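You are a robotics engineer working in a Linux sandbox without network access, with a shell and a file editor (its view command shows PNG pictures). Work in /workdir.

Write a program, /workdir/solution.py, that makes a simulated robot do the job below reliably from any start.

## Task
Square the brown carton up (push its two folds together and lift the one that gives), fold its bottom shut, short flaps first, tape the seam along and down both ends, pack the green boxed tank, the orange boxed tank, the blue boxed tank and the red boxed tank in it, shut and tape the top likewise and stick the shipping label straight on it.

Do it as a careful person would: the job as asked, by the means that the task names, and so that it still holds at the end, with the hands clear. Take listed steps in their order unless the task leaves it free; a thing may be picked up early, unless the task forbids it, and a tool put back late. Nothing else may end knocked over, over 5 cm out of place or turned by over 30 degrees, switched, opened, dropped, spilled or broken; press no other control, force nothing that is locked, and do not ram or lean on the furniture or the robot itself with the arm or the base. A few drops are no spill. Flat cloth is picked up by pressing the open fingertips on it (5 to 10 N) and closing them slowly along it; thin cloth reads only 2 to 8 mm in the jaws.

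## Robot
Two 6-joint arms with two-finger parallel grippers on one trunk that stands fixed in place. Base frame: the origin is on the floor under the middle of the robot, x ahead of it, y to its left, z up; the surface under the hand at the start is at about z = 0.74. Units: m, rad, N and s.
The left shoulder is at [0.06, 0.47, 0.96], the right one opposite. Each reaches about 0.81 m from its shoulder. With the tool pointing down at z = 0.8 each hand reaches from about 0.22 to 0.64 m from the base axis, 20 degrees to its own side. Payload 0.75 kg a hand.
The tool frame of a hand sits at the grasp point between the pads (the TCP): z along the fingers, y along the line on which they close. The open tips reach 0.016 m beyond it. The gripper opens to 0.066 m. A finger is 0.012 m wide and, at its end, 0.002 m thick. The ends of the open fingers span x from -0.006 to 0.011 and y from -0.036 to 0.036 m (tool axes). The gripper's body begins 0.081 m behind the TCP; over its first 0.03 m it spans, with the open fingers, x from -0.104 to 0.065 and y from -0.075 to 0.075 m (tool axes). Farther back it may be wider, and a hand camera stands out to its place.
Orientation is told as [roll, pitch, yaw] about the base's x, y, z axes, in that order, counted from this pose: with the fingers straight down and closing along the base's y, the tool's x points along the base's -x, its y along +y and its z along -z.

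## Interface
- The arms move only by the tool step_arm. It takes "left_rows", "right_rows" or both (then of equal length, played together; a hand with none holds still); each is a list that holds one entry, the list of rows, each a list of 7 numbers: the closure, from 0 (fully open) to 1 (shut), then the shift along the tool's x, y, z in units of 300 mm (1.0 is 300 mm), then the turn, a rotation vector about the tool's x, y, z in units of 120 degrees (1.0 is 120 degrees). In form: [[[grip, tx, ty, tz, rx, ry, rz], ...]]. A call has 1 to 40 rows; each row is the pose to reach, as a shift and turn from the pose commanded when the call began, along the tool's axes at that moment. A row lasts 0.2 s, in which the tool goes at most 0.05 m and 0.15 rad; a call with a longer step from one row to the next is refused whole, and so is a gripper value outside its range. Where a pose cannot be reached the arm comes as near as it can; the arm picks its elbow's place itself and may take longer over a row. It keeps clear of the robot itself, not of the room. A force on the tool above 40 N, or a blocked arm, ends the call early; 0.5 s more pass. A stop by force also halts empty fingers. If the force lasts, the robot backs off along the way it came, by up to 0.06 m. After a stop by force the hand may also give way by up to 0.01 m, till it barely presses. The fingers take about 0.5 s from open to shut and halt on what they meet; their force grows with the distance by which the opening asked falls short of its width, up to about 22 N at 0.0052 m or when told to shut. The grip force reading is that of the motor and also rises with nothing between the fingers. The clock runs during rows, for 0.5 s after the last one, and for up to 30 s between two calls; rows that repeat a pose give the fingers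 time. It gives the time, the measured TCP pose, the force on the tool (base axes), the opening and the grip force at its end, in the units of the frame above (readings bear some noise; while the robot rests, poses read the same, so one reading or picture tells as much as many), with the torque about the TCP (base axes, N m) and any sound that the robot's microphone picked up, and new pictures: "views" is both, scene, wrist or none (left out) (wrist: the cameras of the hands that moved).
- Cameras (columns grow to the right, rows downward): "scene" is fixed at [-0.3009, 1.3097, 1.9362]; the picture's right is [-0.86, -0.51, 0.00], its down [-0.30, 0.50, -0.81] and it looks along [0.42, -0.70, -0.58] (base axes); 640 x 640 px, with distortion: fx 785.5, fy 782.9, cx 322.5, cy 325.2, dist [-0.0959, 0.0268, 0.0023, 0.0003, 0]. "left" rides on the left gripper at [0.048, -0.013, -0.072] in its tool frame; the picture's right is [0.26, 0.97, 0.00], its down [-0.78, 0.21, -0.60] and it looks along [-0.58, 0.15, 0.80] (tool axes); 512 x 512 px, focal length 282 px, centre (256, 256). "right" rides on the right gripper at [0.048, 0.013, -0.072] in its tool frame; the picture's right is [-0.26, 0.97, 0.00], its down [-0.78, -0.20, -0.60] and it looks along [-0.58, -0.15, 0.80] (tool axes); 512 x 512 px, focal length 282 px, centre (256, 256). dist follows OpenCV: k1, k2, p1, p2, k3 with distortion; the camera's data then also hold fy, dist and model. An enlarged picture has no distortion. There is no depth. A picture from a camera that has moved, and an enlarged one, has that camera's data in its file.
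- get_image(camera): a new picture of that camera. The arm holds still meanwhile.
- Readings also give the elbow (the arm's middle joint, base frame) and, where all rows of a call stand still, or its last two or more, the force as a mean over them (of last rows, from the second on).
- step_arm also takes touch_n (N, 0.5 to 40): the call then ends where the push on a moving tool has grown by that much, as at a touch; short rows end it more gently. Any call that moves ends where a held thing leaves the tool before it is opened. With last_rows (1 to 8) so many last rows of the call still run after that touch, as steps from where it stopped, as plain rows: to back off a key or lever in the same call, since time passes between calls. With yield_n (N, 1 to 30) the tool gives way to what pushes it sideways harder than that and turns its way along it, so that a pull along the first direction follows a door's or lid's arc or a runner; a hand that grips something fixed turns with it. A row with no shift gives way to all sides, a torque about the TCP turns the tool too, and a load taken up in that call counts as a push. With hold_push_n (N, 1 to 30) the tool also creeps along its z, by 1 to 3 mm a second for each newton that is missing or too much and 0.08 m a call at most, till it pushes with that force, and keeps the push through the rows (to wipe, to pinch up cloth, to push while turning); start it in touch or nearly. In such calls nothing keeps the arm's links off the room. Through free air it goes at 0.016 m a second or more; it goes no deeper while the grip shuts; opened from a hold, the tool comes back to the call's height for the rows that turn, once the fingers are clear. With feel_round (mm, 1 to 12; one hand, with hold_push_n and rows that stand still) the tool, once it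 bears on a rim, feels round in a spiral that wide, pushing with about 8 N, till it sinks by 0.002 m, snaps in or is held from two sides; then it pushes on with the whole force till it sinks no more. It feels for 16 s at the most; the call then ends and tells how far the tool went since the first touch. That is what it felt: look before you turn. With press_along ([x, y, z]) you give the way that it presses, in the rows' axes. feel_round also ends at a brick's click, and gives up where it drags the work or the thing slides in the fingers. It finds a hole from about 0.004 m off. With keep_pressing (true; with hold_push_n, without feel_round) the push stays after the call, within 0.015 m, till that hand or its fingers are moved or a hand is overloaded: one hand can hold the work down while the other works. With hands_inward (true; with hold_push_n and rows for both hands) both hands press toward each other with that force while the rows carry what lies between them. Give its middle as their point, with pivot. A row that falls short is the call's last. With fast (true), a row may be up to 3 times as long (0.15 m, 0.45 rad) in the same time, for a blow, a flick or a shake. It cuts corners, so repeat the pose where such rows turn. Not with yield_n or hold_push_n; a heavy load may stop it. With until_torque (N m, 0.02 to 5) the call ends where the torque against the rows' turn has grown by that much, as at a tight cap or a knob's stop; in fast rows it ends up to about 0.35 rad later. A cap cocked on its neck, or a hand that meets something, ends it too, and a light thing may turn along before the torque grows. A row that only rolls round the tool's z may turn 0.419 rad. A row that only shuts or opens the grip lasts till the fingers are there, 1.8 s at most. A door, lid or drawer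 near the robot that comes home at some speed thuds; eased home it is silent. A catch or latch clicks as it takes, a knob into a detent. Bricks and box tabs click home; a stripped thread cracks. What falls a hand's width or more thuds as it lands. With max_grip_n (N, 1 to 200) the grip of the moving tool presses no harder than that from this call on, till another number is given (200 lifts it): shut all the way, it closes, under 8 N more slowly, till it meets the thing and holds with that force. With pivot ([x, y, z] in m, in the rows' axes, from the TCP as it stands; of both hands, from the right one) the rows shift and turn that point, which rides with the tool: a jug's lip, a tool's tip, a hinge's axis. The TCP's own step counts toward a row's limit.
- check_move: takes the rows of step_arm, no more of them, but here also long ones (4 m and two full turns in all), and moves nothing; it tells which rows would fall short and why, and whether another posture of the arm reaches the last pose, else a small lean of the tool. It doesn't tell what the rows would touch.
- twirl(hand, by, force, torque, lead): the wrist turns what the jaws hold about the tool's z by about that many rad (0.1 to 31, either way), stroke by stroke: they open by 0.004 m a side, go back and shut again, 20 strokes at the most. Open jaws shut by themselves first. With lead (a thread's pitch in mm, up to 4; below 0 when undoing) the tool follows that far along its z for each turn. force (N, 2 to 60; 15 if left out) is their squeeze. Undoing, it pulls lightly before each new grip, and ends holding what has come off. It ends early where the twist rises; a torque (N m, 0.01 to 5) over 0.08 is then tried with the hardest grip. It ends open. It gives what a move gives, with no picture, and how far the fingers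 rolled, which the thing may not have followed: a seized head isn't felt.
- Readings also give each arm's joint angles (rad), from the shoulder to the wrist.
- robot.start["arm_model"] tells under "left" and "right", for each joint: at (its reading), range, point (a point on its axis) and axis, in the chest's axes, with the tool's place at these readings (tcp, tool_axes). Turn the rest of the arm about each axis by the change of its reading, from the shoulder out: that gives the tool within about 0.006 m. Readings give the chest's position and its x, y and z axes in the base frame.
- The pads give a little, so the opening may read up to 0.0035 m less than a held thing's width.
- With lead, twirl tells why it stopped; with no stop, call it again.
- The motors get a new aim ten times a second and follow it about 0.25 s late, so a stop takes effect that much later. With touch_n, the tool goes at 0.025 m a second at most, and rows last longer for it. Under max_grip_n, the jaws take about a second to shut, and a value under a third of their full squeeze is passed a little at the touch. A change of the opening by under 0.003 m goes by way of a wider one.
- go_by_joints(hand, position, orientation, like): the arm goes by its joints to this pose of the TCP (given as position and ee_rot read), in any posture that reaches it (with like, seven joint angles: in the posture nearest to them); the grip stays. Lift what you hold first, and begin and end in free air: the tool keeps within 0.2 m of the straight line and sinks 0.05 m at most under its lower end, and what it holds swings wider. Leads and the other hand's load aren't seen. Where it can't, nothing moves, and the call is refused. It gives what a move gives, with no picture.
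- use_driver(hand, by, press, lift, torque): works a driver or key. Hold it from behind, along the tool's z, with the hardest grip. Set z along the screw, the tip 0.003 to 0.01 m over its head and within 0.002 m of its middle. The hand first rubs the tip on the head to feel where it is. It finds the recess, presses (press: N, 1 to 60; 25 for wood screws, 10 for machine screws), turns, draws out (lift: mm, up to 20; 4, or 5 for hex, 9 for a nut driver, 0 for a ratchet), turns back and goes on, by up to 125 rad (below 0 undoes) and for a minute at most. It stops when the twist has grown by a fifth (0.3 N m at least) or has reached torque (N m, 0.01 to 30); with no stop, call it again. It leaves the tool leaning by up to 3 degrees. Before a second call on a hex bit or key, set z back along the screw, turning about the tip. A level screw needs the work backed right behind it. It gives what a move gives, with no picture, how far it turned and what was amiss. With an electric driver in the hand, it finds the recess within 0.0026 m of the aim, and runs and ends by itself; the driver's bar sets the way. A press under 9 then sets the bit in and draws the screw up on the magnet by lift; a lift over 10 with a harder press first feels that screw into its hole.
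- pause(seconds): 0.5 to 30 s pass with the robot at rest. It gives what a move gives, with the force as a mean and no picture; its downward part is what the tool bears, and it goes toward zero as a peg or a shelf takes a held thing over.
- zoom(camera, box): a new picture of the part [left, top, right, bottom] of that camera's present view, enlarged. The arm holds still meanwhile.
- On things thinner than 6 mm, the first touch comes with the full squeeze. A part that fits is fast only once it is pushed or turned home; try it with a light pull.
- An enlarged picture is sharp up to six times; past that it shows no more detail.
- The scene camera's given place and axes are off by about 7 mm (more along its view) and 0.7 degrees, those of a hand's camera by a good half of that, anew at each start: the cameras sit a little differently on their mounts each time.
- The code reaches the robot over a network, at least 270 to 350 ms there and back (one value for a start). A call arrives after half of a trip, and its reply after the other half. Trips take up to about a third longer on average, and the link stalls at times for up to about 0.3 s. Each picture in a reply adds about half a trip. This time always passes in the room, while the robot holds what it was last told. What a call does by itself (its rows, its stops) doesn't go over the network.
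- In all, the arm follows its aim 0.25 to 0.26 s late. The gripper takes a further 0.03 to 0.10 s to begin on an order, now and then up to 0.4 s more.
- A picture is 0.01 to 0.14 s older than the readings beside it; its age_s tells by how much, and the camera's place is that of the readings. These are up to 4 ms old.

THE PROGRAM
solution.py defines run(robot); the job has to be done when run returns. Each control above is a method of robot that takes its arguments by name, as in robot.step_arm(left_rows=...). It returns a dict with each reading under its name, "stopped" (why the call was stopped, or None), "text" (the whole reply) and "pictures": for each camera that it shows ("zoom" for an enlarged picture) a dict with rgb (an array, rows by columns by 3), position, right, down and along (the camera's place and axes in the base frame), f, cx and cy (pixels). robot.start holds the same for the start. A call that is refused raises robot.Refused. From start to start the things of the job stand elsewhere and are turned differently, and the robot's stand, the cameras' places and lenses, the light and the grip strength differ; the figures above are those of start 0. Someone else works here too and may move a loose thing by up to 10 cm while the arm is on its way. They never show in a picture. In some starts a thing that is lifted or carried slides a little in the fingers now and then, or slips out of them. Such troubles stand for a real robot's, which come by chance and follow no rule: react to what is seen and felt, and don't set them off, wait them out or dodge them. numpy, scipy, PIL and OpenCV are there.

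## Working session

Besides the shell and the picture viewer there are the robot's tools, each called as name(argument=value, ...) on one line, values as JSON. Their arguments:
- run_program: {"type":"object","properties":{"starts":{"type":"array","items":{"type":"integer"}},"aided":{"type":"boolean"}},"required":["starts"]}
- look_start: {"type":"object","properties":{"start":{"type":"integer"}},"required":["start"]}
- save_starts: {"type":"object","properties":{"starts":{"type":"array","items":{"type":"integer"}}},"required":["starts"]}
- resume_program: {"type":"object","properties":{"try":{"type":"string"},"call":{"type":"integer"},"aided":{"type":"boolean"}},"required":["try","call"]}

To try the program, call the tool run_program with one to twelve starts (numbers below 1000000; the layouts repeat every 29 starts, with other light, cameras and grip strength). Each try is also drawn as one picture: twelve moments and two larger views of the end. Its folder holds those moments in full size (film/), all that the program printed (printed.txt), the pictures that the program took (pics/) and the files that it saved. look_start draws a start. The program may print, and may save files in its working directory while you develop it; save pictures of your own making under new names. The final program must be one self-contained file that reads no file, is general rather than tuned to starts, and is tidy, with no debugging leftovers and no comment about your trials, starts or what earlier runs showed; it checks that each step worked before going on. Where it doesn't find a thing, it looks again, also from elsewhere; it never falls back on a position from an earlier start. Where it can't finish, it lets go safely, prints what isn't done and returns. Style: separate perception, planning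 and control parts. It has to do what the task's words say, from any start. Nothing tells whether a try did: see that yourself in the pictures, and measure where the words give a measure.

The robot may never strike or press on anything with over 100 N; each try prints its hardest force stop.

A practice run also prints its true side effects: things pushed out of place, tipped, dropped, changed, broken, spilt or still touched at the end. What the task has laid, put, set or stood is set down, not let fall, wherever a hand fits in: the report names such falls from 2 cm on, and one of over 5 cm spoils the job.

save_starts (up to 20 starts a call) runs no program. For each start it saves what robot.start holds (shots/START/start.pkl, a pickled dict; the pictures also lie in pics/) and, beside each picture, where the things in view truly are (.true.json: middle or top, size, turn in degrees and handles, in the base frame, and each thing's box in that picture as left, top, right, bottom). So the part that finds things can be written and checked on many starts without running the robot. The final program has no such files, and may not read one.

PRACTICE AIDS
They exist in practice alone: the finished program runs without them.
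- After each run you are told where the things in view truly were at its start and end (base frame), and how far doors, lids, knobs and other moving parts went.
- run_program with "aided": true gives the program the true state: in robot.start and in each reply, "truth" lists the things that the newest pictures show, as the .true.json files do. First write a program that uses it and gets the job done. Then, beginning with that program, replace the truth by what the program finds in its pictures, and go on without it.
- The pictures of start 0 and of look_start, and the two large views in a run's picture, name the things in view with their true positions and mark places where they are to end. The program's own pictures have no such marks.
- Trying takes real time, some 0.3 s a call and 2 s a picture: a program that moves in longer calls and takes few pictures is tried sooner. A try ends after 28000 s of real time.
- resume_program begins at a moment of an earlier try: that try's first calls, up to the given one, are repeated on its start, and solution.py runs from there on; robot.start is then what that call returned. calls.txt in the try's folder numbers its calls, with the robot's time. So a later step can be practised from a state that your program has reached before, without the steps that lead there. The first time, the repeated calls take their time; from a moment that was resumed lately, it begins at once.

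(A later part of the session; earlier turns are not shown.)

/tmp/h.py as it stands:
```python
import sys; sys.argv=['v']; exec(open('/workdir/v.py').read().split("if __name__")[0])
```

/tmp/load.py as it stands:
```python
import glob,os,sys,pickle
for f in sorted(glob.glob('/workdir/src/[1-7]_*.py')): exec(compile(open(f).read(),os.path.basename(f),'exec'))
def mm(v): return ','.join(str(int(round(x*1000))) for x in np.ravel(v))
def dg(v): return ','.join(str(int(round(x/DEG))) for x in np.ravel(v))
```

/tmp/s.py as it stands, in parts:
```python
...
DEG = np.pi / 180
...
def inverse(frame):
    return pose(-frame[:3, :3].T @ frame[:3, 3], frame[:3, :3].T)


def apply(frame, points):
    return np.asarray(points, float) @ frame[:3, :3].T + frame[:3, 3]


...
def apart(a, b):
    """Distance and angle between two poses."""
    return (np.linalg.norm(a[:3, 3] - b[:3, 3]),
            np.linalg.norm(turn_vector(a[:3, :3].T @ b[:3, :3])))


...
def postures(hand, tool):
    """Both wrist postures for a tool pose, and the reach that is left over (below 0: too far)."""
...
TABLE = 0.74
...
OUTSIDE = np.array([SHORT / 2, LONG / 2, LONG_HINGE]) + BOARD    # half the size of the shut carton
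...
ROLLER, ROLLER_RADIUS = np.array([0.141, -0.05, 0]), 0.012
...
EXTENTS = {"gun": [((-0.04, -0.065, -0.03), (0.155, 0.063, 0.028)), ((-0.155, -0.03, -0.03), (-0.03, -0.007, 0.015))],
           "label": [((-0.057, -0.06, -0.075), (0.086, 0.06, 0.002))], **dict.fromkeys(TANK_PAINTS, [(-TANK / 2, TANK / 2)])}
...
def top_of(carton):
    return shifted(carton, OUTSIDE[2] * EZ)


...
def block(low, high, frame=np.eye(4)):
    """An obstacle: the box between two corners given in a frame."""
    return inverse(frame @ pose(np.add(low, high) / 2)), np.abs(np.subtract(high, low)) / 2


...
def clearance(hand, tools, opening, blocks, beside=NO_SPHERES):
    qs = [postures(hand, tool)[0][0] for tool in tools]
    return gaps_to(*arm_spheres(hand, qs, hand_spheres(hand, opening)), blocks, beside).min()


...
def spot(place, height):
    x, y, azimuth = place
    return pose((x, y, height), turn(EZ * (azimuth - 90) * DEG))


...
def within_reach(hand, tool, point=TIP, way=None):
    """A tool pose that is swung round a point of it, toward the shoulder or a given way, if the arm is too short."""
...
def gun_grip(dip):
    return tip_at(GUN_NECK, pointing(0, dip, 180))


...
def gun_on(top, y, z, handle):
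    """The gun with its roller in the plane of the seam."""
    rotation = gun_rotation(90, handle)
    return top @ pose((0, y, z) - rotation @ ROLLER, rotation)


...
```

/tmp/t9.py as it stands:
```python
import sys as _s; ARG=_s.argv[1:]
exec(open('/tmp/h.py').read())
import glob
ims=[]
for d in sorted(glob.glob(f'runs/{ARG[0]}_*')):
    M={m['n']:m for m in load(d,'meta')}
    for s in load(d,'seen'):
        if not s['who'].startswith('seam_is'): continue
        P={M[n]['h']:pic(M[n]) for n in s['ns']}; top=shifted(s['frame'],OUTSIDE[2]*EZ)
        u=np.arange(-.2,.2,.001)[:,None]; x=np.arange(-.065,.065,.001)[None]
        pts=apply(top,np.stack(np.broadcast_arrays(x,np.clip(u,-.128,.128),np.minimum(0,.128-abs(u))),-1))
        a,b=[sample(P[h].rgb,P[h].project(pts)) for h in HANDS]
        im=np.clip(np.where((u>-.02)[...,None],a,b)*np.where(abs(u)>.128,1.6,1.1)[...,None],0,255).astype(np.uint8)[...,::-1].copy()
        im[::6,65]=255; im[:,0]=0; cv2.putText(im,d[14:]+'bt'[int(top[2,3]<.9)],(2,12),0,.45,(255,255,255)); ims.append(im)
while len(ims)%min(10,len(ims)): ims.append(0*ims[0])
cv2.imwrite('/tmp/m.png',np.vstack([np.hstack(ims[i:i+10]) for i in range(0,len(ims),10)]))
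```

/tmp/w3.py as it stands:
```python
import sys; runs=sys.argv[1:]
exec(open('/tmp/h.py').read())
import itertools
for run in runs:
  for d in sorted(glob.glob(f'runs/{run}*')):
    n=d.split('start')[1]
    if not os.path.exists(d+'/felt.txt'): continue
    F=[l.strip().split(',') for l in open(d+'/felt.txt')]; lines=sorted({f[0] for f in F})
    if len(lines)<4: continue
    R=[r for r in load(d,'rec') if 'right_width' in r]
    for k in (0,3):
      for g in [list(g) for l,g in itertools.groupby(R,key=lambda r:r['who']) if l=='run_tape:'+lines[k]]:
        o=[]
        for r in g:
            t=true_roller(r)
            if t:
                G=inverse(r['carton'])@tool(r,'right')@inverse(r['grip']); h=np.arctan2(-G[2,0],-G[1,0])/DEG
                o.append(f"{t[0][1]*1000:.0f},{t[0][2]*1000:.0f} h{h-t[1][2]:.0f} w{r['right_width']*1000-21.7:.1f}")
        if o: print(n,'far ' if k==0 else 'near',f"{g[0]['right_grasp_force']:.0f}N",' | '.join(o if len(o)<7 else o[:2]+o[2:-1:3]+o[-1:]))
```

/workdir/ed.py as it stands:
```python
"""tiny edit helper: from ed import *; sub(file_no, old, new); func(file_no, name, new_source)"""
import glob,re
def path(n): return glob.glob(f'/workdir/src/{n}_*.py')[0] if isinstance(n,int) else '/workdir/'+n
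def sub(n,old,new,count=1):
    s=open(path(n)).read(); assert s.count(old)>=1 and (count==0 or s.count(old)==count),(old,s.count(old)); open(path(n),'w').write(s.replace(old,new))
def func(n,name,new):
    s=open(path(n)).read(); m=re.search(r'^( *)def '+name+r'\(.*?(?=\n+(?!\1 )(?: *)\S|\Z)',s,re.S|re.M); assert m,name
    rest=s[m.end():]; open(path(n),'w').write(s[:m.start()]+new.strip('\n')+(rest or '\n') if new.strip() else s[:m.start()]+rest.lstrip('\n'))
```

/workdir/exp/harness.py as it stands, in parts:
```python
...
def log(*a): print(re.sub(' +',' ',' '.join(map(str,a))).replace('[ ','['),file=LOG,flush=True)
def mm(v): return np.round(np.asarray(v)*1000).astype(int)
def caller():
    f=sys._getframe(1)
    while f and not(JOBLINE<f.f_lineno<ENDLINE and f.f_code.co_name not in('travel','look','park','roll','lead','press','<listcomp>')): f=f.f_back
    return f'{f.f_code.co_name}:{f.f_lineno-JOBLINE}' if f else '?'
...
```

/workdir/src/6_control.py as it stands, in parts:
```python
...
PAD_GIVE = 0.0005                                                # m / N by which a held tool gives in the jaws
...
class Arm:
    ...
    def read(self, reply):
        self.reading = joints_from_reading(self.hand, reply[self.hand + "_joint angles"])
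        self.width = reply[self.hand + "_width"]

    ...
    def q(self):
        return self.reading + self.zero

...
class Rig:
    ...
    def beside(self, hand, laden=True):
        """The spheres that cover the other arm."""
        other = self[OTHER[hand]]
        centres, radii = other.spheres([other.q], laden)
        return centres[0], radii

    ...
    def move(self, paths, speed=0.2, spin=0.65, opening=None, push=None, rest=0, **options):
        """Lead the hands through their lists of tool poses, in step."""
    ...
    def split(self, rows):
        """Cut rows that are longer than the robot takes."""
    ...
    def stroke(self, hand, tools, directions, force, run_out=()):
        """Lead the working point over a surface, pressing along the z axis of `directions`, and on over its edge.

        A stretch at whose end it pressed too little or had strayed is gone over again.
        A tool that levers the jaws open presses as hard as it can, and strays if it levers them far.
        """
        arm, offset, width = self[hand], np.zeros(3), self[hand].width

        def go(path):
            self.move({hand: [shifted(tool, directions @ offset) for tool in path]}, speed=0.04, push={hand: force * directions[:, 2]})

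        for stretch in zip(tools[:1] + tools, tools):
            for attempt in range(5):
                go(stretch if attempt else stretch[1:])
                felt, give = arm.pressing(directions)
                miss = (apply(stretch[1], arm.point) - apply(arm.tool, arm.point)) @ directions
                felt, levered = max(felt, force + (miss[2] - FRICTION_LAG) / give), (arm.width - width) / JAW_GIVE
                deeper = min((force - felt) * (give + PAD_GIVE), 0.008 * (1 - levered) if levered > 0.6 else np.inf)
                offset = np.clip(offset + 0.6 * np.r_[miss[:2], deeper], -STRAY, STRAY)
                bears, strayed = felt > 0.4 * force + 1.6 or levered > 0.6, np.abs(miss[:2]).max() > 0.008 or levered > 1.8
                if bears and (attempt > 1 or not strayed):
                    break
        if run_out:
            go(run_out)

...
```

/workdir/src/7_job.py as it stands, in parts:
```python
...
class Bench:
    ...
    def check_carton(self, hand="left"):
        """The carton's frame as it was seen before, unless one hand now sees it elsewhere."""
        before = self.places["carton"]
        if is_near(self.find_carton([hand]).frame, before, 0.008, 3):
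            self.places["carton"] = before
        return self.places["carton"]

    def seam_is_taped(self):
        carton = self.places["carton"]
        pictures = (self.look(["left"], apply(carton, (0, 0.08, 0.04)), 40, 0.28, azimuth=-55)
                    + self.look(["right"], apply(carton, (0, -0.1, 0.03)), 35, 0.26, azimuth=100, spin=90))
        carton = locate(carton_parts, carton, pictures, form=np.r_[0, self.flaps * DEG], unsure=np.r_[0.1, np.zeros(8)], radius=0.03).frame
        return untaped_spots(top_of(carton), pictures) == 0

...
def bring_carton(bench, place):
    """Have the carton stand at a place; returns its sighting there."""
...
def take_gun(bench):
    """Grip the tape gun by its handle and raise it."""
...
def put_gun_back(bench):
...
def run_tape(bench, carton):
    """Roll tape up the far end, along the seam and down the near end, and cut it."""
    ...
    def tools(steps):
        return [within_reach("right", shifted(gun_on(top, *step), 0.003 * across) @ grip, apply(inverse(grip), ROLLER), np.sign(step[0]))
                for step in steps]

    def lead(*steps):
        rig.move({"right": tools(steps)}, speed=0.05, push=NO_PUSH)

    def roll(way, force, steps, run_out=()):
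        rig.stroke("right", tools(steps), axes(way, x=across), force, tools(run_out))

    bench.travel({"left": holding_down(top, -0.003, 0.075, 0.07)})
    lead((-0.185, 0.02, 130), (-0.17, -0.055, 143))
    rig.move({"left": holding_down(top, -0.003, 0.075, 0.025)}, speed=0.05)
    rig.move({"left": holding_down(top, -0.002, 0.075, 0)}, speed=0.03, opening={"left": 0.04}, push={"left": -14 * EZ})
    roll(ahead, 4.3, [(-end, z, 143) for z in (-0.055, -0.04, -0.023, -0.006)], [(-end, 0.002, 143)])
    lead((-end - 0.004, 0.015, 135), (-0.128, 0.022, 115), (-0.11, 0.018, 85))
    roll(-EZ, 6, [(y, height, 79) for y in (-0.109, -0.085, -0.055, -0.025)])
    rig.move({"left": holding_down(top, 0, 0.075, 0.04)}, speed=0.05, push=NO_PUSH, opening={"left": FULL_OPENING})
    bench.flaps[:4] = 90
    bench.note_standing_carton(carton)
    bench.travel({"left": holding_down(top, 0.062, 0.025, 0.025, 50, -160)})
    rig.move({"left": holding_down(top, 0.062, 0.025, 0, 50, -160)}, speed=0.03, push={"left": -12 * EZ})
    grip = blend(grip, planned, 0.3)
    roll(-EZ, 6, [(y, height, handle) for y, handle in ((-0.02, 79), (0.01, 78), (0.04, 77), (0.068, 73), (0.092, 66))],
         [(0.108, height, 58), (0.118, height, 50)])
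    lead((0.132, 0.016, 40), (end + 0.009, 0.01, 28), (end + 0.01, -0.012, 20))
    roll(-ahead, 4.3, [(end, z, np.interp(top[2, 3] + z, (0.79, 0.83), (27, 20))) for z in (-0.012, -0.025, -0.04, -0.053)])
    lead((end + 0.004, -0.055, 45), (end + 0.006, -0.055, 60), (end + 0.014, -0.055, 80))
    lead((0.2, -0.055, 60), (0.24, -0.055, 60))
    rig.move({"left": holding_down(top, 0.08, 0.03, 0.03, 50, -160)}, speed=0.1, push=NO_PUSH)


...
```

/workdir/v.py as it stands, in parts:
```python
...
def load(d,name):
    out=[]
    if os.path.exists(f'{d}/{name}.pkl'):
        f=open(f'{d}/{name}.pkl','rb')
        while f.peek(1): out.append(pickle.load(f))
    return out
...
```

```bash
cd /workdir; cat > /tmp/w4.py <<'E'
exec(open('/tmp/load.py').read())
import json
end=OUTSIDE[1]+ROLLER_RADIUS-0.004; height=0.01
steps=[(-0.17,0.07,110),(-0.185, 0.02, 130), (-0.17, -0.055, 143),(-end,-0.006,155),(-end - 0.004, 0.015, 135), (-0.128, 0.022, 115), (-0.11, 0.018, 85),(-0.109,height,79),(-0.055,height,79),(-0.02,height,79),(0.04,height,77),(0.068,height,73),(0.092,height,66),(0.108,height,58),(0.118,height,50),(0.132, 0.016, 40), (end + 0.009, 0.01, 28), (end + 0.01, -0.012, 16),(end,-0.04,21),(end + 0.004, -0.055, 45), (end + 0.006, -0.055, 60), (end + 0.014, -0.055, 80),(0.2, -0.055, 60), (0.24, -0.055, 60)]
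for cx,cy in((0.408,-0.04),(0.408,-0.065),(0.423,-0.065)):
 for zc in(0.792,0.871):
  top=top_of(spot((cx,cy,137),zc))
  print('carton',cx,cy,zc)
  for dip in(59,56,52):
   grip=gun_grip(dip); o=[]
   for s in steps:
      t0=gun_on(top,*s)@grip
      t=within_reach('right',t0,apply(inverse(grip),ROLLER),np.sign(s[0]))
      (q,_),spare=postures('right',t); sw=apart(t,t0)[1]/DEG
      o.append(f'{q[4]/DEG:.0f}'+(f'(s{sw:.0f})' if sw>.5 else ''))
   print('  ',dip,*o)
E
python3 /tmp/w4.py
```

```text
carton 0.408 -0.04 0.792
   59 49 61 65 69 59 44 16 11 13 16 25 32 42 51 58 66 74 76(s3) 76 61 50 31 56 61
   56 52 64 67 72 61 46 20 16 18 21 28 35 45 53 61 70 78 77(s5) 77(s2) 64 52 32 58 64
   52 57 68 71 75 65 50 26 23 25 27 33 40 49 58 65 74 79(s3) 79(s7) 78(s5) 68 55 35 62 69
carton 0.408 -0.04 0.871
   59 58 65 67 70 62 50 29 26 27 29 35 41 49 57 63 70 77 78(s2) 77 64 54 37 61 67
   56 62 69 70 73 65 54 34 31 32 33 39 45 53 60 67 75 77(s3) 79(s4) 79(s1) 68 57 40 64 71
   52 69 75 74 77 70 59 41 38 39 40 45 51 58 66 72 79(s1) 79(s6) 81(s7) 81(s4) 73 62 44 70 71(s4)
carton 0.408 -0.065 0.792
   59 51 63 67 72 61 46 17 11 11 14 23 31 40 49 57 65 73 78 75 61 48 29 54 59
   56 54 66 70 74 64 49 20 15 16 18 26 33 43 52 59 68 76 81 78 63 50 31 57 61
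   52 59 70 73 78 67 52 26 22 23 25 31 38 47 56 63 72 81 83(s3) 82 66 53 33 60 65
carton 0.408 -0.065 0.871
   59 60 68 69 73 65 52 30 25 25 27 33 39 47 55 61 69 75 79 76 63 52 35 59 64
   56 64 71 72 75 68 56 34 30 30 32 37 43 51 58 65 72 79 83 79 66 55 38 62 67
   52 70 77 76 79 72 61 40 37 37 38 43 48 56 63 70 78 83(s1) 85(s2) 84 70 59 42 67 73
carton 0.423 -0.065 0.792
   59 52 64 68 72 62 47 18 12 11 13 22 29 39 48 55 64 72 77 74 59 47 28 53 57
   56 55 67 71 75 65 50 22 16 16 18 25 32 41 50 58 67 75 80 76 61 49 29 55 60
   52 60 72 75 78 69 54 27 23 23 24 30 37 46 54 62 71 79 81(s3) 81 65 52 32 59 64
carton 0.423 -0.065 0.871
   59 61 69 70 73 65 53 31 26 25 27 32 38 46 53 60 67 74 78 75 62 51 33 58 63
   56 66 73 73 76 69 57 35 31 31 32 36 42 49 57 63 71 77 81 78 65 54 36 61 66
   52 73 78(s1) 78 80 74 62 41 37 37 38 43 48 55 62 68 76 83 84(s2) 82 69 58 41 65 71
```

```bash
cd /workdir; cp -r src old/src_069b 2>/dev/null; cat > /tmp/e1.py <<'E'
from ed import *
sub(6,'''        A tool that levers the jaws open presses as hard as it can, and strays if it levers them far.
''','''        A tool that levers the jaws open presses as hard as it can.
''')
sub(6,'''                deeper = min((force - felt) * (give + PAD_GIVE), 0.008 * (1 - levered) if levered > 0.6 else np.inf)
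''','''                deeper = min((force - felt) * (give + PAD_GIVE), 0.008 * max(1 - levered, 0) if levered > 0.6 else np.inf)
''')
sub(6,'''np.abs(miss[:2]).max() > 0.008 or levered > 1.8''','''np.abs(miss[:2]).max() > 0.008''')
sub(7,'''    def lead(*steps):
        rig.move({"right": tools(steps)}''','''    def beside(y, z):       # as nearly level as the table allows, which levers least on the jaws
        return y, z, np.interp(top[2, 3] + z - TABLE, (0.05, 0.065, 0.085), (26, 21, 16) if y > 0 else (143, 149, 155))

    def lead(*steps):
        rig.move({"right": tools(steps)}''')
sub(7,'''lead((-0.185, 0.02, 130), (-0.17, -0.055, 143))''','''lead((-0.185, 0.02, 130), beside(-0.17, -0.055))''')
sub(7,'''[(-end, z, 143) for z in (-0.055, -0.04, -0.023, -0.006)], [(-end, 0.002, 143)])''','''[beside(-end, z) for z in (-0.055, -0.04, -0.023, -0.006)], [beside(-end, 0.002)])''')
sub(7,'''(end + 0.01, -0.012, 20))''','''beside(end + 0.01, -0.012))''')
sub(7,'''[(end, z, np.interp(top[2, 3] + z, (0.79, 0.83), (27, 20))) for z in''','''[beside(end, z) for z in''')
E
PYTHONPATH=. python3 /tmp/e1.py; cat > /tmp/w5.py <<'E'
import sys; runs=sys.argv[1:]
exec(open('/tmp/h.py').read())
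exec(open('/tmp/load.py').read())
end=OUTSIDE[1]+ROLLER_RADIUS-0.004
for run in runs:
  for d in sorted(glob.glob(f'runs/{run}*')):
    n=d.split('start')[1]
    R=[r for r in load(d,'rec') if 'right_width' in r and r['who'].startswith('run_tape') and r['carton'][2,3]<0.82]
    S=[s for s in load(d,'seen') if s['name'].startswith('label')]
    if not R or not S: continue
    lab=S[0]['frame']; top=top_of(R[0]['carton']); B=[block(*EXTENTS['label'][0],lab)]
    o=[]
    for y,z,h in((-0.17,-0.055,143),(-end,-0.055,143),(-end,-0.04,149),(-end,-0.023,154)):
        o.append(clearance('right',[gun_on(top,y,z,h)@gun_grip(59)],0.022,B))
    print(n,mm(lab[:3,3]),mm(o))
E
python3 /tmp/w5.py 063 064 068 069
```

```text
44 599,-554,815 72,84,70,62
46 602,-461,815 21,28,17,12
58 549,-448,815 23,22,11,6
62 608,-548,815 70,83,69,62
64 601,-447,815 21,23,12,7
68 658,-534,815 61,83,69,61
70 662,-445,815 21,22,11,6
63 482,-455,815 55,45,39,37
66 667,-509,815 33,47,37,33
68 660,-536,815 61,83,69,61
71 471,-521,815 80,78,69,65
72 612,-473,815 23,32,22,17
73 601,-554,815 75,85,70,63
75 601,-463,815 21,26,14,9
76 548,-612,815 94,107,91,81
88 599,-521,815 53,66,59,55
89 604,-478,815 23,33,22,17
90 722,-444,815 30,50,39,34
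91 606,-546,815 68,83,69,61
93 601,-448,815 21,22,11,6
94 558,-446,815 21,22,11,6
96 564,-448,815 21,22,11,6
98 548,-504,815 33,49,40,35
99 663,-443,815 21,22,11,6
100 470,-521,815 85,82,72,68
102 601,-553,815 72,84,70,62
103 591,-460,815 26,36,26,22
104 601,-462,815 21,28,17,12
105 548,-610,815 95,109,92,83
92 482,-455,815 54,44,38,36
95 667,-508,815 39,52,43,39
97 660,-535,815 60,82,69,61
```

```bash
cd /workdir; PYTHONPATH=. python3 -c "
from ed import *
sub(7,'(143, 149, 155)','(143, 146, 151)')"; sed -n 40,70p exp/harness.py | cut -c1-250; cat > /tmp/x1.py <<'E'
def tape_once(bench):
    bring_carton(bench, bench.work_spot); take_gun(bench); run_tape(bench, bench.check_carton()); put_gun_back(bench)
    log('TAPED',bench.seam_is_taped())
STEPS=list(STEPS); STEPS[7]=(STEPS[7][0],tape_once) if callable(STEPS[7][1]) else (tape_once,STEPS[7][1])
E
grep -n "^STEPS" -A12 src/7_job.py; cat mk.py | head -40 | cut -c1-220
```

```text
    rec=Rec(robot,st['n'] if st else 0); bench=rec.bench=Bench(rec); first=0
    if st:
        first=st['step']; vars(bench).update(st['bench'])
        for h,a in bench.rig.arms.items():
            vars(a).update(st['arms'][h])
            if st.get('mid'): a.read(robot.start); a.aim=a.q; a.unsure=True; a.command=forward(h,a.reading)
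    for k in range(first,LAST+2):
        m=dict(n=rec.n,step=k,bench={a:b for a,b in vars(bench).items() if a!='rig'},arms={h:vars(a) for h,a in bench.rig.arms.items()})
        if 'LOCAL' in globals(): m['sim']=robot.save()
        pickle.dump(m,MARKS); MARKS.flush(); log('STEP',k,'call',rec.n,*['edge',mm(bench.edge)]*(k==1))
        if k>LAST or k>=len(STEPS): break
        try: STEPS[k][1](bench)
        except Exception as e:
            tb=e.__traceback__
            while tb.tb_next: tb=tb.tb_next
            V=tb.tb_frame.f_locals
            if 'after' in V: log('q',(V['q']/DEG).round(),(V['after']/DEG).round(),mm(V['spare']))
            log('FAIL',rec.n,repr(e)[:200],*[f'{f.name}:{f.lineno-JOBLINE*(f.lineno>JOBLINE)}' for f in traceback.extract_tb(e.__traceback__)[1:]]); break
722:STEPS = (("finding the things", Bench.survey), ("squaring the carton up", square_up), ("folding the bottom shut", shut_flaps),
723-         ("taping the bottom", tape_seam), ("turning the carton over", turn_over), ("packing the tanks", pack),
724-         ("folding the top shut", shut_top), ("taping the top", tape_seam), ("sticking the label on", stick_label))
725-
726-
727-def run(robot):
728-    bench = Bench(robot)
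729-    for done, (_, step) in enumerate(STEPS):
730-        try:
731-            step(bench)
732-        except (Trouble, robot.Refused) as trouble:
733-            print(f"Stopped: {trouble}. Not done: {', '.join(name for name, _ in STEPS[done:])}.")
734-            with suppress(Trouble, robot.Refused):
#!/usr/bin/env python3
"""mk.py final | mk.py LAST [from=RUN:STEP] [shots=regex] [out=file] [extra=file]"""
import sys,glob,pickle,os
os.chdir('/workdir'); kw=dict(a.split('=',1) for a in sys.argv[2:]); F=sorted(glob.glob('src/*.py')); T=[open(f).read() for f in F]; s=''.join(T)
if sys.argv[1]!='final':
    R=None
    if 'from' in kw:
        run,step=kw['from'].split(':'); f=open(glob.glob(f'{run}/marks.pkl' if '/' in run else f'runs/{run}*/marks.pkl')[0],'rb')
        while (m:=pickle.load(f))['step']!=int(step): pass
        if 'at' in kw: m.update(n=int(kw['at']),mid=True)
        R=pickle.dumps(m); print('resume at call',m['n'])
    s+=open('exp/harness.py').read()+f"JOBLINE={''.join(T[:-1]).count(chr(10))}; ENDLINE={s.count(chr(10))}; LAST={sys.argv[1]}; SHOTS={kw.get('shots','')!r}; RESUME={R!r}\n"+(open(kw['extra']).read() if 'extra' in kw el
open(kw.get('out','solution.py'),'w').write(s)
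```

```bash
cd /workdir; ./mk.py 7 from=069_start103:7 extra=/tmp/x1.py; python3 -c "import ast;ast.parse(open('solution.py').read())"
```

```text
resume at call 441
```

resume_program(try="069_start103", call=441, aided=true)

```text
start 103: the program ran to its end; ended at 1092 s after 62 calls; force stops 1, the hardest at 41 N; side effects: none; picture: runs/070_start103/film.png
truly, at the start (base frame, m): brown carton middle [0.358, 0.056, 0.742], turned -76.0 degrees; boxed tank middle [0.357, 0.273, 0.761], turned -12.0 degrees; brown carton inside top [0.314, 0.045, 0.823], turned -76.0 degrees; boxed tank middle [0.366, 0.408, 0.761], turned 89.0 degrees; boxed tank middle [0.498, 0.264, 0.761], turned 5.0 degrees; boxed tank middle [0.497, 0.388, 0.761], turned -107.0 degrees; shipping label middle [0.592, -0.463, 0.815], turned -100.0 degrees; brown carton back wall middle [0.396, -0.099, 0.751], turned to 178.0 degrees (shut 90.0, open 0.0); brown carton back bottom flap middle [0.307, -0.121, 0.751], turned to 0.0 degrees (shut 90.0, open 0.0); brown carton front bottom flap middle [0.269, 0.034, 0.742], turned to 0.0 degrees (shut 90.0, open 0.0); brown carton back top flap middle [0.484, -0.078, 0.751], turned to 0.0 degrees (shut 90.0, open 0.0); brown carton left wall middle [0.347, 0.1, 0.748], turned to 2.0 degrees (shut 90.0, open 0.0); brown carton left bottom flap middle [0.262, 0.079, 0.748], turned to 0.0 degrees (shut 90.0, open 0.0); brown carton front top flap middle [0.446, 0.078, 0.742], turned to 0.0 degrees (shut 90.0, open 0.0); brown carton left top flap middle [0.432, 0.12, 0.748], turned to 0.0 degrees (shut 90.0, open 0.0); red tape gun middle [0.492, -0.287, 0.769], turned 1.0 degrees
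truly, at the end (base frame, m): brown carton middle [0.356, -0.114, 0.792], turned 136.0 degrees; shipping label middle [0.592, -0.463, 0.815], turned -100.0 degrees; red tape gun middle [0.498, -0.291, 0.769], turned -5.0 degrees; brown carton left wall middle [0.502, -0.141, 0.792], turned to 87.6 degrees (shut 90.0, open 0.0); brown carton left top flap middle [0.472, -0.114, 0.839], turned to 89.9 degrees (shut 90.0, open 0.0); brown carton right top flap middle [0.35, 0.008, 0.839], turned to 89.9 degrees (shut 90.0, open 0.0); brown carton right wall middle [0.319, 0.035, 0.792], turned to 87.6 degrees (shut 90.0, open 0.0); brown carton back top flap middle [0.437, -0.021, 0.843], turned to 90.2 degrees (shut 90.0, open 0.0); brown carton front top flap middle [0.385, -0.085, 0.843], turned to 90.2 degrees (shut 90.0, open 0.0); label feeder middle [0.618, -0.468, 0.777], turned -100.0 degrees; brown carton back wall middle [0.465, 0.008, 0.792], turned to 92.4 degrees (shut 90.0, open 0.0); leaflet middle [0.684, 0.26, 0.873], turned -90.0 degrees
truly, parts that move: brown carton back wall turns from 90 (shut) to 0 (open) degrees: 178 at the start, 45 to 178 on the way, 92.4 at the end; brown carton back bottom flap turns from 90 (shut) to 0 (open) degrees: 0 at the start, -0.1 to 90.3 on the way, 90 at the end; brown carton front bottom flap turns from 90 (shut) to 0 (open) degrees: 0 at the start, -1.3 to 90.3 on the way, 90 at the end; brown carton back top flap turns from 90 (shut) to 0 (open) degrees: 0 at the start, -33.2 to 90.3 on the way, 90.2 at the end; brown carton left wall turns from 90 (shut) to 0 (open) degrees: 2 at the start, 2 to 135 on the way, 87.6 at the end; brown carton left bottom flap turns from 90 (shut) to 0 (open) degrees: 0 at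 the start, 0 to 126.1 on the way, 89.7 at the end; brown carton front top flap turns from 90 (shut) to 0 (open) degrees: 0 at the start, -33.3 to 90.3 on the way, 90.2 at the end; brown carton left top flap turns from 90 (shut) to 0 (open) degrees: 0 at the start, 0 to 125.1 on the way, 89.9 at the end
```

```bash
cd /workdir; ./v.py log 070; python3 /tmp/w3.py 070; python3 /tmp/t9.py 070; cat runs/070_start103/felt.txt | tr '\n' ' '; ./v.py calls 070 'run_tape' rwfg | cut -c1-120
```

```text
103 | S7@441 | TAPED True | S8@503
103 far  20N -141,-63 h140 w1.5 | -142,-53 h141 w1.5 | -141,-45 h143 w2.1 | -141,-28 h145 w2.1 | -141,-19 h144 w2.1
103 near 20N 142,-29 h22 w2.1 | 142,-52 h24 w2.4 | 144,-65 h29 w2.7 | 144,-78 h33 w2.7
435,4.8,6,4,-3 435,3.1,4,4,-6 435,2.8,4,2,-7 435,3.3,4,-1,-6 437,3.0,3,0,3 437,8.0,-2,0,6 437,4.5,1,-5,4 437,7.5,-2,-10,7 437,7.1,-2,-8,4 444,5.8,2,-4,2 444,5.1,0,-5,2 444,6.9,-2,-5,4 444,4.3,-2,-5,2 444,5.2,-3,-5,6 447,3.9,4,-6,-5 447,3.4,7,-5,-9 447,2.8,4,-7,-11 447,2.9,5,-7,-13 # 103
461 431 R14,-262,281 w21.7 F-5,2,-5 G1,-170,68 w21.7 T15,-168,79 d-1  
462 432 R14,-326,77 w21.7 F-5,7,-1 G-17,-163,-57 w21.7 T-3,-164,-48 d-0  
463 433 R15,-326,78 w21.7 F-5,6,-2 G-16,-164,-56 w21.7 T-3,-165,-47 d-0  
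464 434 R15,-326,78 w21.7 F-4,6,-1 G-16,-164,-56 w21.7 T0,-169,-47 d-1  
465 435 R11,-294,75 w23.2 F6,-12,-7 G-21,-129,-54 w23.2 T-11,-141,-63 d5  rip
466 435 R18,-295,82 w23.2 F-6,2,-2 G-16,-128,-41 w23.2 T-4,-142,-53 d6  snap, rip
468 435 R18,-300,96 w23.8 F1,-4,-8 G-15,-127,-11 w23.8 T-4,-141,-28 d8  rip
469 435 R18,-300,108 w23.8 F2,-6,-8 G-16,-127,1 w23.8 T-4,-141,-19 d9  
470 436 R16,-124,245 w21.7 F7,-2,-3 G-15,-108,11 w21.7 T3,-107,14 d-0  
471 437 R14,-107,243 w21.7 F4,-1,4 G-18,-109,8 w21.7 T1,-109,12 d-0  rip
473 437 R13,-86,243 w21.7 F4,-1,4 G-17,-90,8 w21.7 T-5,-91,11 d0  rip
474 437 R15,-57,243 w21.7 F-3,-3,8 G-14,-62,8 w21.7 T1,-62,11 d-0  rip
475 437 R15,-21,243 w21.7 F-4,-2,4 G-14,-26,8 w21.7 T-1,-27,11 d0  rip
476 438 R15,-20,244 w21.7 F-3,-2,5 G-14,-25,9 w21.7 T-2,-24,11 d-0  
477 441 R15,-20,243 w21.7 F-3,-3,5 G-14,-25,8 w21.7 T0,-22,12 d-1  
478 442 R16,-20,244 w21.7 F-3,-1,5 G-13,-25,9 w21.7 T-1,-23,11 d-0  
479 444 R14,-20,244 w21.7 F5,0,5 G-12,-24,8 w21.7 T-1,-23,11 d-0  rip
480 444 R17,14,244 w21.7 F-4,-3,3 G-9,7,8 w21.7 T3,9,11 d-0  rip
481 444 R16,49,244 w21.7 F-4,-4,4 G-8,39,8 w21.7 T2,40,12 d-0  rip
482 444 R16,90,243 w21.7 F-4,-3,3 G-9,67,8 w21.7 T3,69,11 d-0  rip
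483 444 R16,135,240 w21.7 F-4,-3,3 G-9,91,9 w21.7 T3,90,12 d1  rip
484 444 R15,211,216 w22.6 F-5,-5,2 G-8,123,3 w22.6 T1,112,11 d4  rip
485 446 R-1,305,119 w21.7 F1,1,-3 G-13,139,-14 w21.7 T-2,143,-18 d-1  
486 447 R6,293,124 w23.8 F-8,-6,-3 G-14,127,-7 w23.8 T-14,142,-29 d-7  rip
487 447 R4,289,105 w24.1 F6,11,-7 G-15,123,-26 w24.1 T-19,142,-52 d-9  rip
488 447 R17,280,104 w24.4 F-8,-6,-2 G-8,121,-39 w24.4 T-13,144,-65 d-10  snap, rip
489 447 R20,272,98 w24.4 F-5,-1,-3 G-10,120,-54 w24.4 T-15,144,-78 d-10  
490 448 R12,161,182 w24.1 F6,5,-1 G-12,161,-54 w24.1 T-16,197,-47 d-10  
491 449 R14,302,168 w22.6 F-8,-8,-5 G-10,240,-57 w22.6 T4,254,-62 d-4  snap
492 450 R14,302,169 w22.6 F-8,-7,-4 G-10,240,-57 w22.6 T4,255,-62 d-5  
```

View /tmp/m.png

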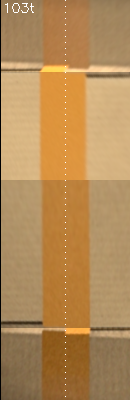

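```bash
cd /workdir; grep -n "max_grip" src/*.py | cut -c1-200; grep -n "def set_jaws" -A12 src/6_control.py; grep -n "    def move" -A32 src/6_control.py
```

```text
167:    def set_jaws(self, **openings):
168-        if any(self[hand].opening != width for hand, width in openings.items()):
169-            self.move({}, opening=openings)
170-
171-    def jump(self, hand, tool, like=None):
172-        """Go by the joints; afterwards the commanded pose is known exactly."""
173-        arm = self[hand]
174-        q = postures(hand, tool)[0][0] if like is None else nearest_posture(hand, tool, like)[0]
175-        arm.trim, arm.push = np.zeros(6), np.zeros(3)
176-        side = np.clip(arm.side + (q - arm.aim) / 0.002, -1, 1)
177-        command = arm.command_for(q, side, arm.push)
178-        self.take(self.robot.go_by_joints(hand=hand, position=command[:3, 3].tolist(),
179-                                          orientation=rotation_to_reading(command[:3, :3]),
204:    def move(self, paths, speed=0.2, spin=0.65, opening=None, push=None, rest=0, **options):
205-        """Lead the hands through their lists of tool poses, in step."""
206-        paths = {hand: [path] if isinstance(path, np.ndarray) else list(path) for hand, path in paths.items()}
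207-        for hand, width in (opening or {}).items():
208-            self[hand].opening = width
209-            paths.setdefault(hand, [self[hand].goal] * max(map(len, paths.values()), default=1))
210-        tools = sample_paths({hand: [self[hand].goal] + path for hand, path in paths.items()}, speed, spin)
211-        rows = {}
212-        for hand, path in tools.items():
213-            arm = self[hand]
214-            wanted = np.asarray((push or {}).get(hand, arm.push), float)
215-            rows[hand] = arm.rows_for(path, wanted)
216-            rows[hand] += rows[hand][-1:] * rest
217-            arm.push = wanted
218-        self.play(rows, options)
219-
220-    def split(self, rows):
221-        """Cut rows that are longer than the robot takes."""
222-        out = {hand: [] for hand in rows}
223-        last = {hand: (self[hand].aim, None, self[hand].command) for hand in rows}
224-        for step in zip(*rows.values()):
225-            step = dict(zip(rows, step))
226-            gaps = np.array([(*apart(last[hand][2], row[2]), np.abs(row[0] - last[hand][0]).max()) for hand, row in step.items()])
227-            parts = int((gaps / [ROW_SHIFT, ROW_TURN, ROW_JOINT]).max()) + 1
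228-            for hand, (q, side, command) in step.items():
229-                before, _, commanded = last[hand]
230-                out[hand] += [(before + share * (q - before), side, blend(commanded, command, share))
231-                              for share in np.linspace(0, 1, parts + 1)[1:]]
232-            last = step
233-        return out
234-
235-    def play(self, rows, options):
236-        """Send rows, call by call; they go on after a stop for a slip if the hands still have their loads."""
```

```bash
cd /workdir; (cat /tmp/x1.py; echo "GUN_NECK=np.array([-0.044,-0.0185,-0.009])") > /tmp/x2.py; ./mk.py 7 from=069_start103:7 extra=/tmp/x2.py
```

```text
resume at call 441
```

resume_program(try="069_start103", call=441, aided=true)

```text
start 103: the program ran to its end; ended at 1094 s after 63 calls; force stops 0; side effects: none; picture: runs/071_start103/film.png
truly, at the start (base frame, m): brown carton middle [0.358, 0.056, 0.742], turned -76.0 degrees; boxed tank middle [0.357, 0.273, 0.761], turned -12.0 degrees; brown carton inside top [0.314, 0.045, 0.823], turned -76.0 degrees; boxed tank middle [0.366, 0.408, 0.761], turned 89.0 degrees; boxed tank middle [0.498, 0.264, 0.761], turned 5.0 degrees; boxed tank middle [0.497, 0.388, 0.761], turned -107.0 degrees; shipping label middle [0.592, -0.463, 0.815], turned -100.0 degrees; brown carton back wall middle [0.396, -0.099, 0.751], turned to 178.0 degrees (shut 90.0, open 0.0); brown carton back bottom flap middle [0.307, -0.121, 0.751], turned to 0.0 degrees (shut 90.0, open 0.0); brown carton front bottom flap middle [0.269, 0.034, 0.742], turned to 0.0 degrees (shut 90.0, open 0.0); brown carton back top flap middle [0.484, -0.078, 0.751], turned to 0.0 degrees (shut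 90.0, open 0.0); brown carton left wall middle [0.347, 0.1, 0.748], turned to 2.0 degrees (shut 90.0, open 0.0); brown carton left bottom flap middle [0.262, 0.079, 0.748], turned to 0.0 degrees (shut 90.0, open 0.0); brown carton front top flap middle [0.446, 0.078, 0.742], turned to 0.0 degrees (shut 90.0, open 0.0); brown carton left top flap middle [0.432, 0.12, 0.748], turned to 0.0 degrees (shut 90.0, open 0.0); red tape gun middle [0.492, -0.287, 0.769], turned 1.0 degrees
truly, at the end (base frame, m): brown carton middle [0.357, -0.116, 0.792], turned 136.0 degrees; shipping label middle [0.592, -0.463, 0.815], turned -100.0 degrees; red tape gun middle [0.5, -0.287, 0.769], turned -5.0 degrees; brown carton left wall middle [0.503, -0.142, 0.792], turned to 87.6 degrees (shut 90.0, open 0.0); brown carton left top flap middle [0.473, -0.115, 0.839], turned to 89.9 degrees (shut 90.0, open 0.0); brown carton right top flap middle [0.351, 0.006, 0.839], turned to 89.9 degrees (shut 90.0, open 0.0); brown carton right wall middle [0.32, 0.034, 0.792], turned to 87.6 degrees (shut 90.0, open 0.0); brown carton front top flap middle [0.385, -0.086, 0.843], turned to 90.2 degrees (shut 90.0, open 0.0); brown carton back top flap middle [0.438, -0.023, 0.843], turned to 90.2 degrees (shut 90.0, open 0.0); label feeder middle [0.618, -0.468, 0.777], turned -100.0 degrees; brown carton back wall middle [0.466, 0.007, 0.792], turned to 92.4 degrees (shut 90.0, open 0.0); leaflet middle [0.684, 0.26, 0.873], turned -90.0 degrees
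truly, parts that move: brown carton back wall turns from 90 (shut) to 0 (open) degrees: 178 at the start, 92.4 to 178 on the way, 92.4 at the end; brown carton back bottom flap turns from 90 (shut) to 0 (open) degrees: 0 at the start, 0 to 0 on the way, 0 at the end; brown carton front bottom flap turns from 90 (shut) to 0 (open) degrees: 0 at the start, 0 to 90 on the way, 90 at the end; brown carton back top flap turns from 90 (shut) to 0 (open) degrees: 0 at the start, 0 to 90.3 on the way, 90.2 at the end; brown carton left wall turns from 90 (shut) to 0 (open) degrees: 2 at the start, 2 to 87.6 on the way, 87.6 at the end; brown carton left bottom flap turns from 90 (shut) to 0 (open) degrees: 0 at the start, 0 to 0 on the way, 0 at the end; brown carton front top flap turns from 90 (shut) to 0 (open) degrees: 0 at the start, 0 to 90.3 on the way, 90.2 at the end; brown carton left top flap turns from 90 (shut) to 0 (open) degrees: 0 at the start, 0 to 90 on the way, 89.9 at the end
```

```bash
cd /workdir; (cat /tmp/x1.py; echo "plan_gun_grasp.__defaults__=((52,),)") > /tmp/x2.py; ./mk.py 7 from=069_start103:7 extra=/tmp/x2.py
```

```text
resume at call 441
```

resume_program(try="069_start103", call=441, aided=true)

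```text
start 103: the program ran to its end; ended at 982 s after 15 calls; force stops 0; side effects: none; picture: runs/072_start103/film.png
truly, at the start (base frame, m): brown carton middle [0.358, 0.056, 0.742], turned -76.0 degrees; boxed tank middle [0.357, 0.273, 0.761], turned -12.0 degrees; brown carton inside top [0.314, 0.045, 0.823], turned -76.0 degrees; boxed tank middle [0.366, 0.408, 0.761], turned 89.0 degrees; boxed tank middle [0.498, 0.264, 0.761], turned 5.0 degrees; boxed tank middle [0.497, 0.388, 0.761], turned -107.0 degrees; shipping label middle [0.592, -0.463, 0.815], turned -100.0 degrees; brown carton back wall middle [0.396, -0.099, 0.751], turned to 178.0 degrees (shut 90.0, open 0.0); brown carton back bottom flap middle [0.307, -0.121, 0.751], turned to 0.0 degrees (shut 90.0, open 0.0); brown carton front bottom flap middle [0.269, 0.034, 0.742], turned to 0.0 degrees (shut 90.0, open 0.0); brown carton back top flap middle [0.484, -0.078, 0.751], turned to 0.0 degrees (shut 90.0, open 0.0); brown carton left wall middle [0.347, 0.1, 0.748], turned to 2.0 degrees (shut 90.0, open 0.0); brown carton left bottom flap middle [0.262, 0.079, 0.748], turned to 0.0 degrees (shut 90.0, open 0.0); brown carton front top flap middle [0.446, 0.078, 0.742], turned to 0.0 degrees (shut 90.0, open 0.0); brown carton left top flap middle [0.432, 0.12, 0.748], turned to 0.0 degrees (shut 90.0, open 0.0); red tape gun middle [0.492, -0.287, 0.769], turned 1.0 degrees
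truly, at the end (base frame, m): brown carton middle [0.357, -0.113, 0.792], turned 136.0 degrees; boxed tank middle [0.477, -0.125, 0.768], turned 47.0 degrees; boxed tank middle [0.432, -0.088, 0.767], turned -132.0 degrees; shipping label middle [0.592, -0.463, 0.815], turned -100.0 degrees; red tape gun middle [0.476, -0.283, 0.769], turned -14.0 degrees; brown carton left wall middle [0.502, -0.14, 0.792], turned to 87.6 degrees (shut 90.0, open 0.0); brown carton left top flap middle [0.472, -0.113, 0.84], turned to 88.8 degrees (shut 90.0, open 0.0); brown carton front top flap middle [0.378, -0.091, 0.869], turned to 50.0 degrees (shut 90.0, open 0.0); brown carton right top flap middle [0.35, 0.009, 0.84], turned to 88.9 degrees (shut 90.0, open 0.0); label feeder middle [0.618, -0.468, 0.777], turned -100.0 degrees; brown carton right wall middle [0.32, 0.036, 0.792], turned to 87.6 degrees (shut 90.0, open 0.0); brown carton back top flap middle [0.443, -0.015, 0.867], turned to 53.2 degrees (shut 90.0, open 0.0); brown carton back wall middle [0.466, 0.009, 0.792], turned to 92.4 degrees (shut 90.0, open 0.0)
truly, parts that move: brown carton back wall turns from 90 (shut) to 0 (open) degrees: 178 at the start, 92.4 to 178 on the way, 92.4 at the end; brown carton back bottom flap turns from 90 (shut) to 0 (open) degrees: 0 at the start, 0 to 0 on the way, 0 at the end; brown carton front bottom flap turns from 90 (shut) to 0 (open) degrees: 0 at the start, 0 to 90 on the way, 90 at the end; brown carton back top flap turns from 90 (shut) to 0 (open) degrees: 0 at the start, 0 to 53.2 on the way, 53.2 at the end; brown carton left wall turns from 90 (shut) to 0 (open) degrees: 2 at the start, 2 to 87.6 on the way, 87.6 at the end; brown carton left bottom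 flap turns from 90 (shut) to 0 (open) degrees: 0 at the start, 0 to 0 on the way, 0 at the end; brown carton front top flap turns from 90 (shut) to 0 (open) degrees: 0 at the start, 0 to 50 on the way, 50 at the end; brown carton left top flap turns from 90 (shut) to 0 (open) degrees: 0 at the start, 0 to 88.8 on the way, 88.8 at the end
```

```bash
cd /workdir; (cat /tmp/x1.py; echo "GUN_NECK=np.array([-0.037,-0.0185,-0.019])") > /tmp/x2.py; ./mk.py 7 from=069_start103:7 extra=/tmp/x2.py
```

```text
resume at call 441
```

resume_program(try="069_start103", call=441, aided=true)

```text
start 103: the program ran to its end; ended at 1098 s after 64 calls; force stops 0; side effects: none; picture: runs/073_start103/film.png
truly, at the start (base frame, m): brown carton middle [0.358, 0.056, 0.742], turned -76.0 degrees; boxed tank middle [0.357, 0.273, 0.761], turned -12.0 degrees; brown carton inside top [0.314, 0.045, 0.823], turned -76.0 degrees; boxed tank middle [0.366, 0.408, 0.761], turned 89.0 degrees; boxed tank middle [0.498, 0.264, 0.761], turned 5.0 degrees; boxed tank middle [0.497, 0.388, 0.761], turned -107.0 degrees; shipping label middle [0.592, -0.463, 0.815], turned -100.0 degrees; brown carton back wall middle [0.396, -0.099, 0.751], turned to 178.0 degrees (shut 90.0, open 0.0); brown carton back bottom flap middle [0.307, -0.121, 0.751], turned to 0.0 degrees (shut 90.0, open 0.0); brown carton front bottom flap middle [0.269, 0.034, 0.742], turned to 0.0 degrees (shut 90.0, open 0.0); brown carton back top flap middle [0.484, -0.078, 0.751], turned to 0.0 degrees (shut 90.0, open 0.0); brown carton left wall middle [0.347, 0.1, 0.748], turned to 2.0 degrees (shut 90.0, open 0.0); brown carton left bottom flap middle [0.262, 0.079, 0.748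], turned to 0.0 degrees (shut 90.0, open 0.0); brown carton front top flap middle [0.446, 0.078, 0.742], turned to 0.0 degrees (shut 90.0, open 0.0); brown carton left top flap middle [0.432, 0.12, 0.748], turned to 0.0 degrees (shut 90.0, open 0.0); red tape gun middle [0.492, -0.287, 0.769], turned 1.0 degrees
truly, at the end (base frame, m): brown carton middle [0.359, -0.119, 0.792], turned 136.0 degrees; shipping label middle [0.592, -0.463, 0.815], turned -100.0 degrees; red tape gun middle [0.495, -0.289, 0.769], turned -6.0 degrees; brown carton left top flap middle [0.475, -0.118, 0.839], turned to 89.9 degrees (shut 90.0, open 0.0); brown carton left wall middle [0.505, -0.145, 0.792], turned to 87.6 degrees (shut 90.0, open 0.0); brown carton right top flap middle [0.352, 0.003, 0.839], turned to 89.9 degrees (shut 90.0, open 0.0); brown carton right wall middle [0.322, 0.03, 0.792], turned to 87.6 degrees (shut 90.0, open 0.0); brown carton front top flap middle [0.387, -0.089, 0.843], turned to 90.2 degrees (shut 90.0, open 0.0); brown carton back top flap middle [0.439, -0.025, 0.843], turned to 90.2 degrees (shut 90.0, open 0.0); label feeder middle [0.618, -0.468, 0.777], turned -100.0 degrees; brown carton back wall middle [0.468, 0.004, 0.792], turned to 92.4 degrees (shut 90.0, open 0.0); leaflet middle [0.684, 0.26, 0.873], turned -90.0 degrees
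truly, parts that move: brown carton back wall turns from 90 (shut) to 0 (open) degrees: 178 at the start, 92.4 to 178 on the way, 92.4 at the end; brown carton back bottom flap turns from 90 (shut) to 0 (open) degrees: 0 at the start, 0 to 0 on the way, 0 at the end; brown carton front bottom flap turns from 90 (shut) to 0 (open) degrees: 0 at the start, 0 to 90 on the way, 90 at the end; brown carton back top flap turns from 90 (shut) to 0 (open) degrees: 0 at the start, 0 to 90.3 on the way, 90.2 at the end; brown carton left wall turns from 90 (shut) to 0 (open) degrees: 2 at the start, 2 to 87.6 on the way, 87.6 at the end; brown carton left bottom flap turns from 90 (shut) to 0 (open) degrees: 0 at the start, 0 to 0 on the way, 0 at the end; brown carton front top flap turns from 90 (shut) to 0 (open) degrees: 0 at the start, 0 to 90.3 on the way, 90.2 at the end; brown carton left top flap turns from 90 (shut) to 0 (open) degrees: 0 at the start, 0 to 90 on the way, 89.9 at the end
```

```bash
cd /workdir; for r in 071 072 073; do ./v.py log $r; python3 /tmp/w3.py $r; ./v.py calls $r 'run_tape' g | grep snap | cut -c1-120; done; python3 /tmp/t9.py 070 071 072 073
```

```text
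103 | S7@441 | TAPED True | S8@504
103 far  20N -141,-68 h139 w1.5 | -140,-57 h140 w1.8 | -140,-50 h142 w2.7 | -140,-36 h143 w2.7 | -141,-27 h143 w2.7
103 near 21N 142,-30 h22 w2.1 | 143,-44 h24 w2.1 | 142,-65 h28 w2.4 | 144,-86 h32 w2.7
468 435 G-15,-126,-28 w24.4 T-6,-140,-50 d9  snap, rip
489 447 G-10,123,-38 w24.1 T0,142,-65 d-9  snap, rip
492 449 G-8,238,-55 w22.9 T7,259,-62 d-5  snap
103 | S7@441 | FAIL 456 Trouble('a hand has lost what it held') tape_once:800 take_gun:382 move:1328 play:1361
103 | S7@441 | TAPED True | S8@505
103 far  20N -142,-64 h140 w1.2 | -141,-49 h141 w1.5 | -141,-37 h145 w1.8 | -141,-27 h145 w1.8 | -141,-18 h145 w1.8
103 near 20N 141,-25 h18 w0.9 | 142,-31 h20 w0.9 | 142,-40 h21 w1.5 | 142,-59 h25 w1.8 | 144,-69 h30 w1.8
464 435 G-21,-131,-38 w23.2 T-4,-141,-49 d6  snap, rip
490 447 G-15,122,-39 w23.5 T-2,142,-59 d-7  rip, snap, rip
493 449 G-16,241,-54 w22.3 T15,257,-57 d-3  snap
```

View /tmp/m.png

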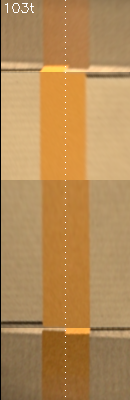

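```bash
cd /workdir; python3 /tmp/t9.py '07[0-3]'; ./v.py calls 072 '448-456' rwfga | cut -c1-170; ls runs | tail -5
```

```text
# 103
449 367 R-148,-214,16 w54.8 F1,0,2 G-47,-260,60 w54.8 T31,-261,-69 d-19  
451 374 R-145,-211,-37 w54.8 F-3,0,2 G-44,-257,7 w54.8 T31,-261,-68 d-18  
452 375 R-143,-212,-37 w54.8 F-2,0,2 G-43,-257,8 w54.8 T31,-261,-68 d-18  
453 375 R-149,-211,-40 w54.8 F1,-1,2 G-49,-259,4 w54.8 T31,-261,-69 d-19  
454 375 R-147,-212,-38 w54.8 F-2,1,2 G-47,-259,6 w54.8 T31,-261,-68 d-19  
455 376 R-147,-212,-39 w21.7 F-4,1,0 G-47,-259,5 w21.7 T30,-263,-68 d-18  
456 382 R-114,-214,84 w0.0 F1,-1,1 G-81,-366,-67 w0.0 T-92,-349,-113 d15 stopped in row 14 (right hand): the held thing lef 
L_start5
L_start6
L_start7
L_start8
L_start9
```

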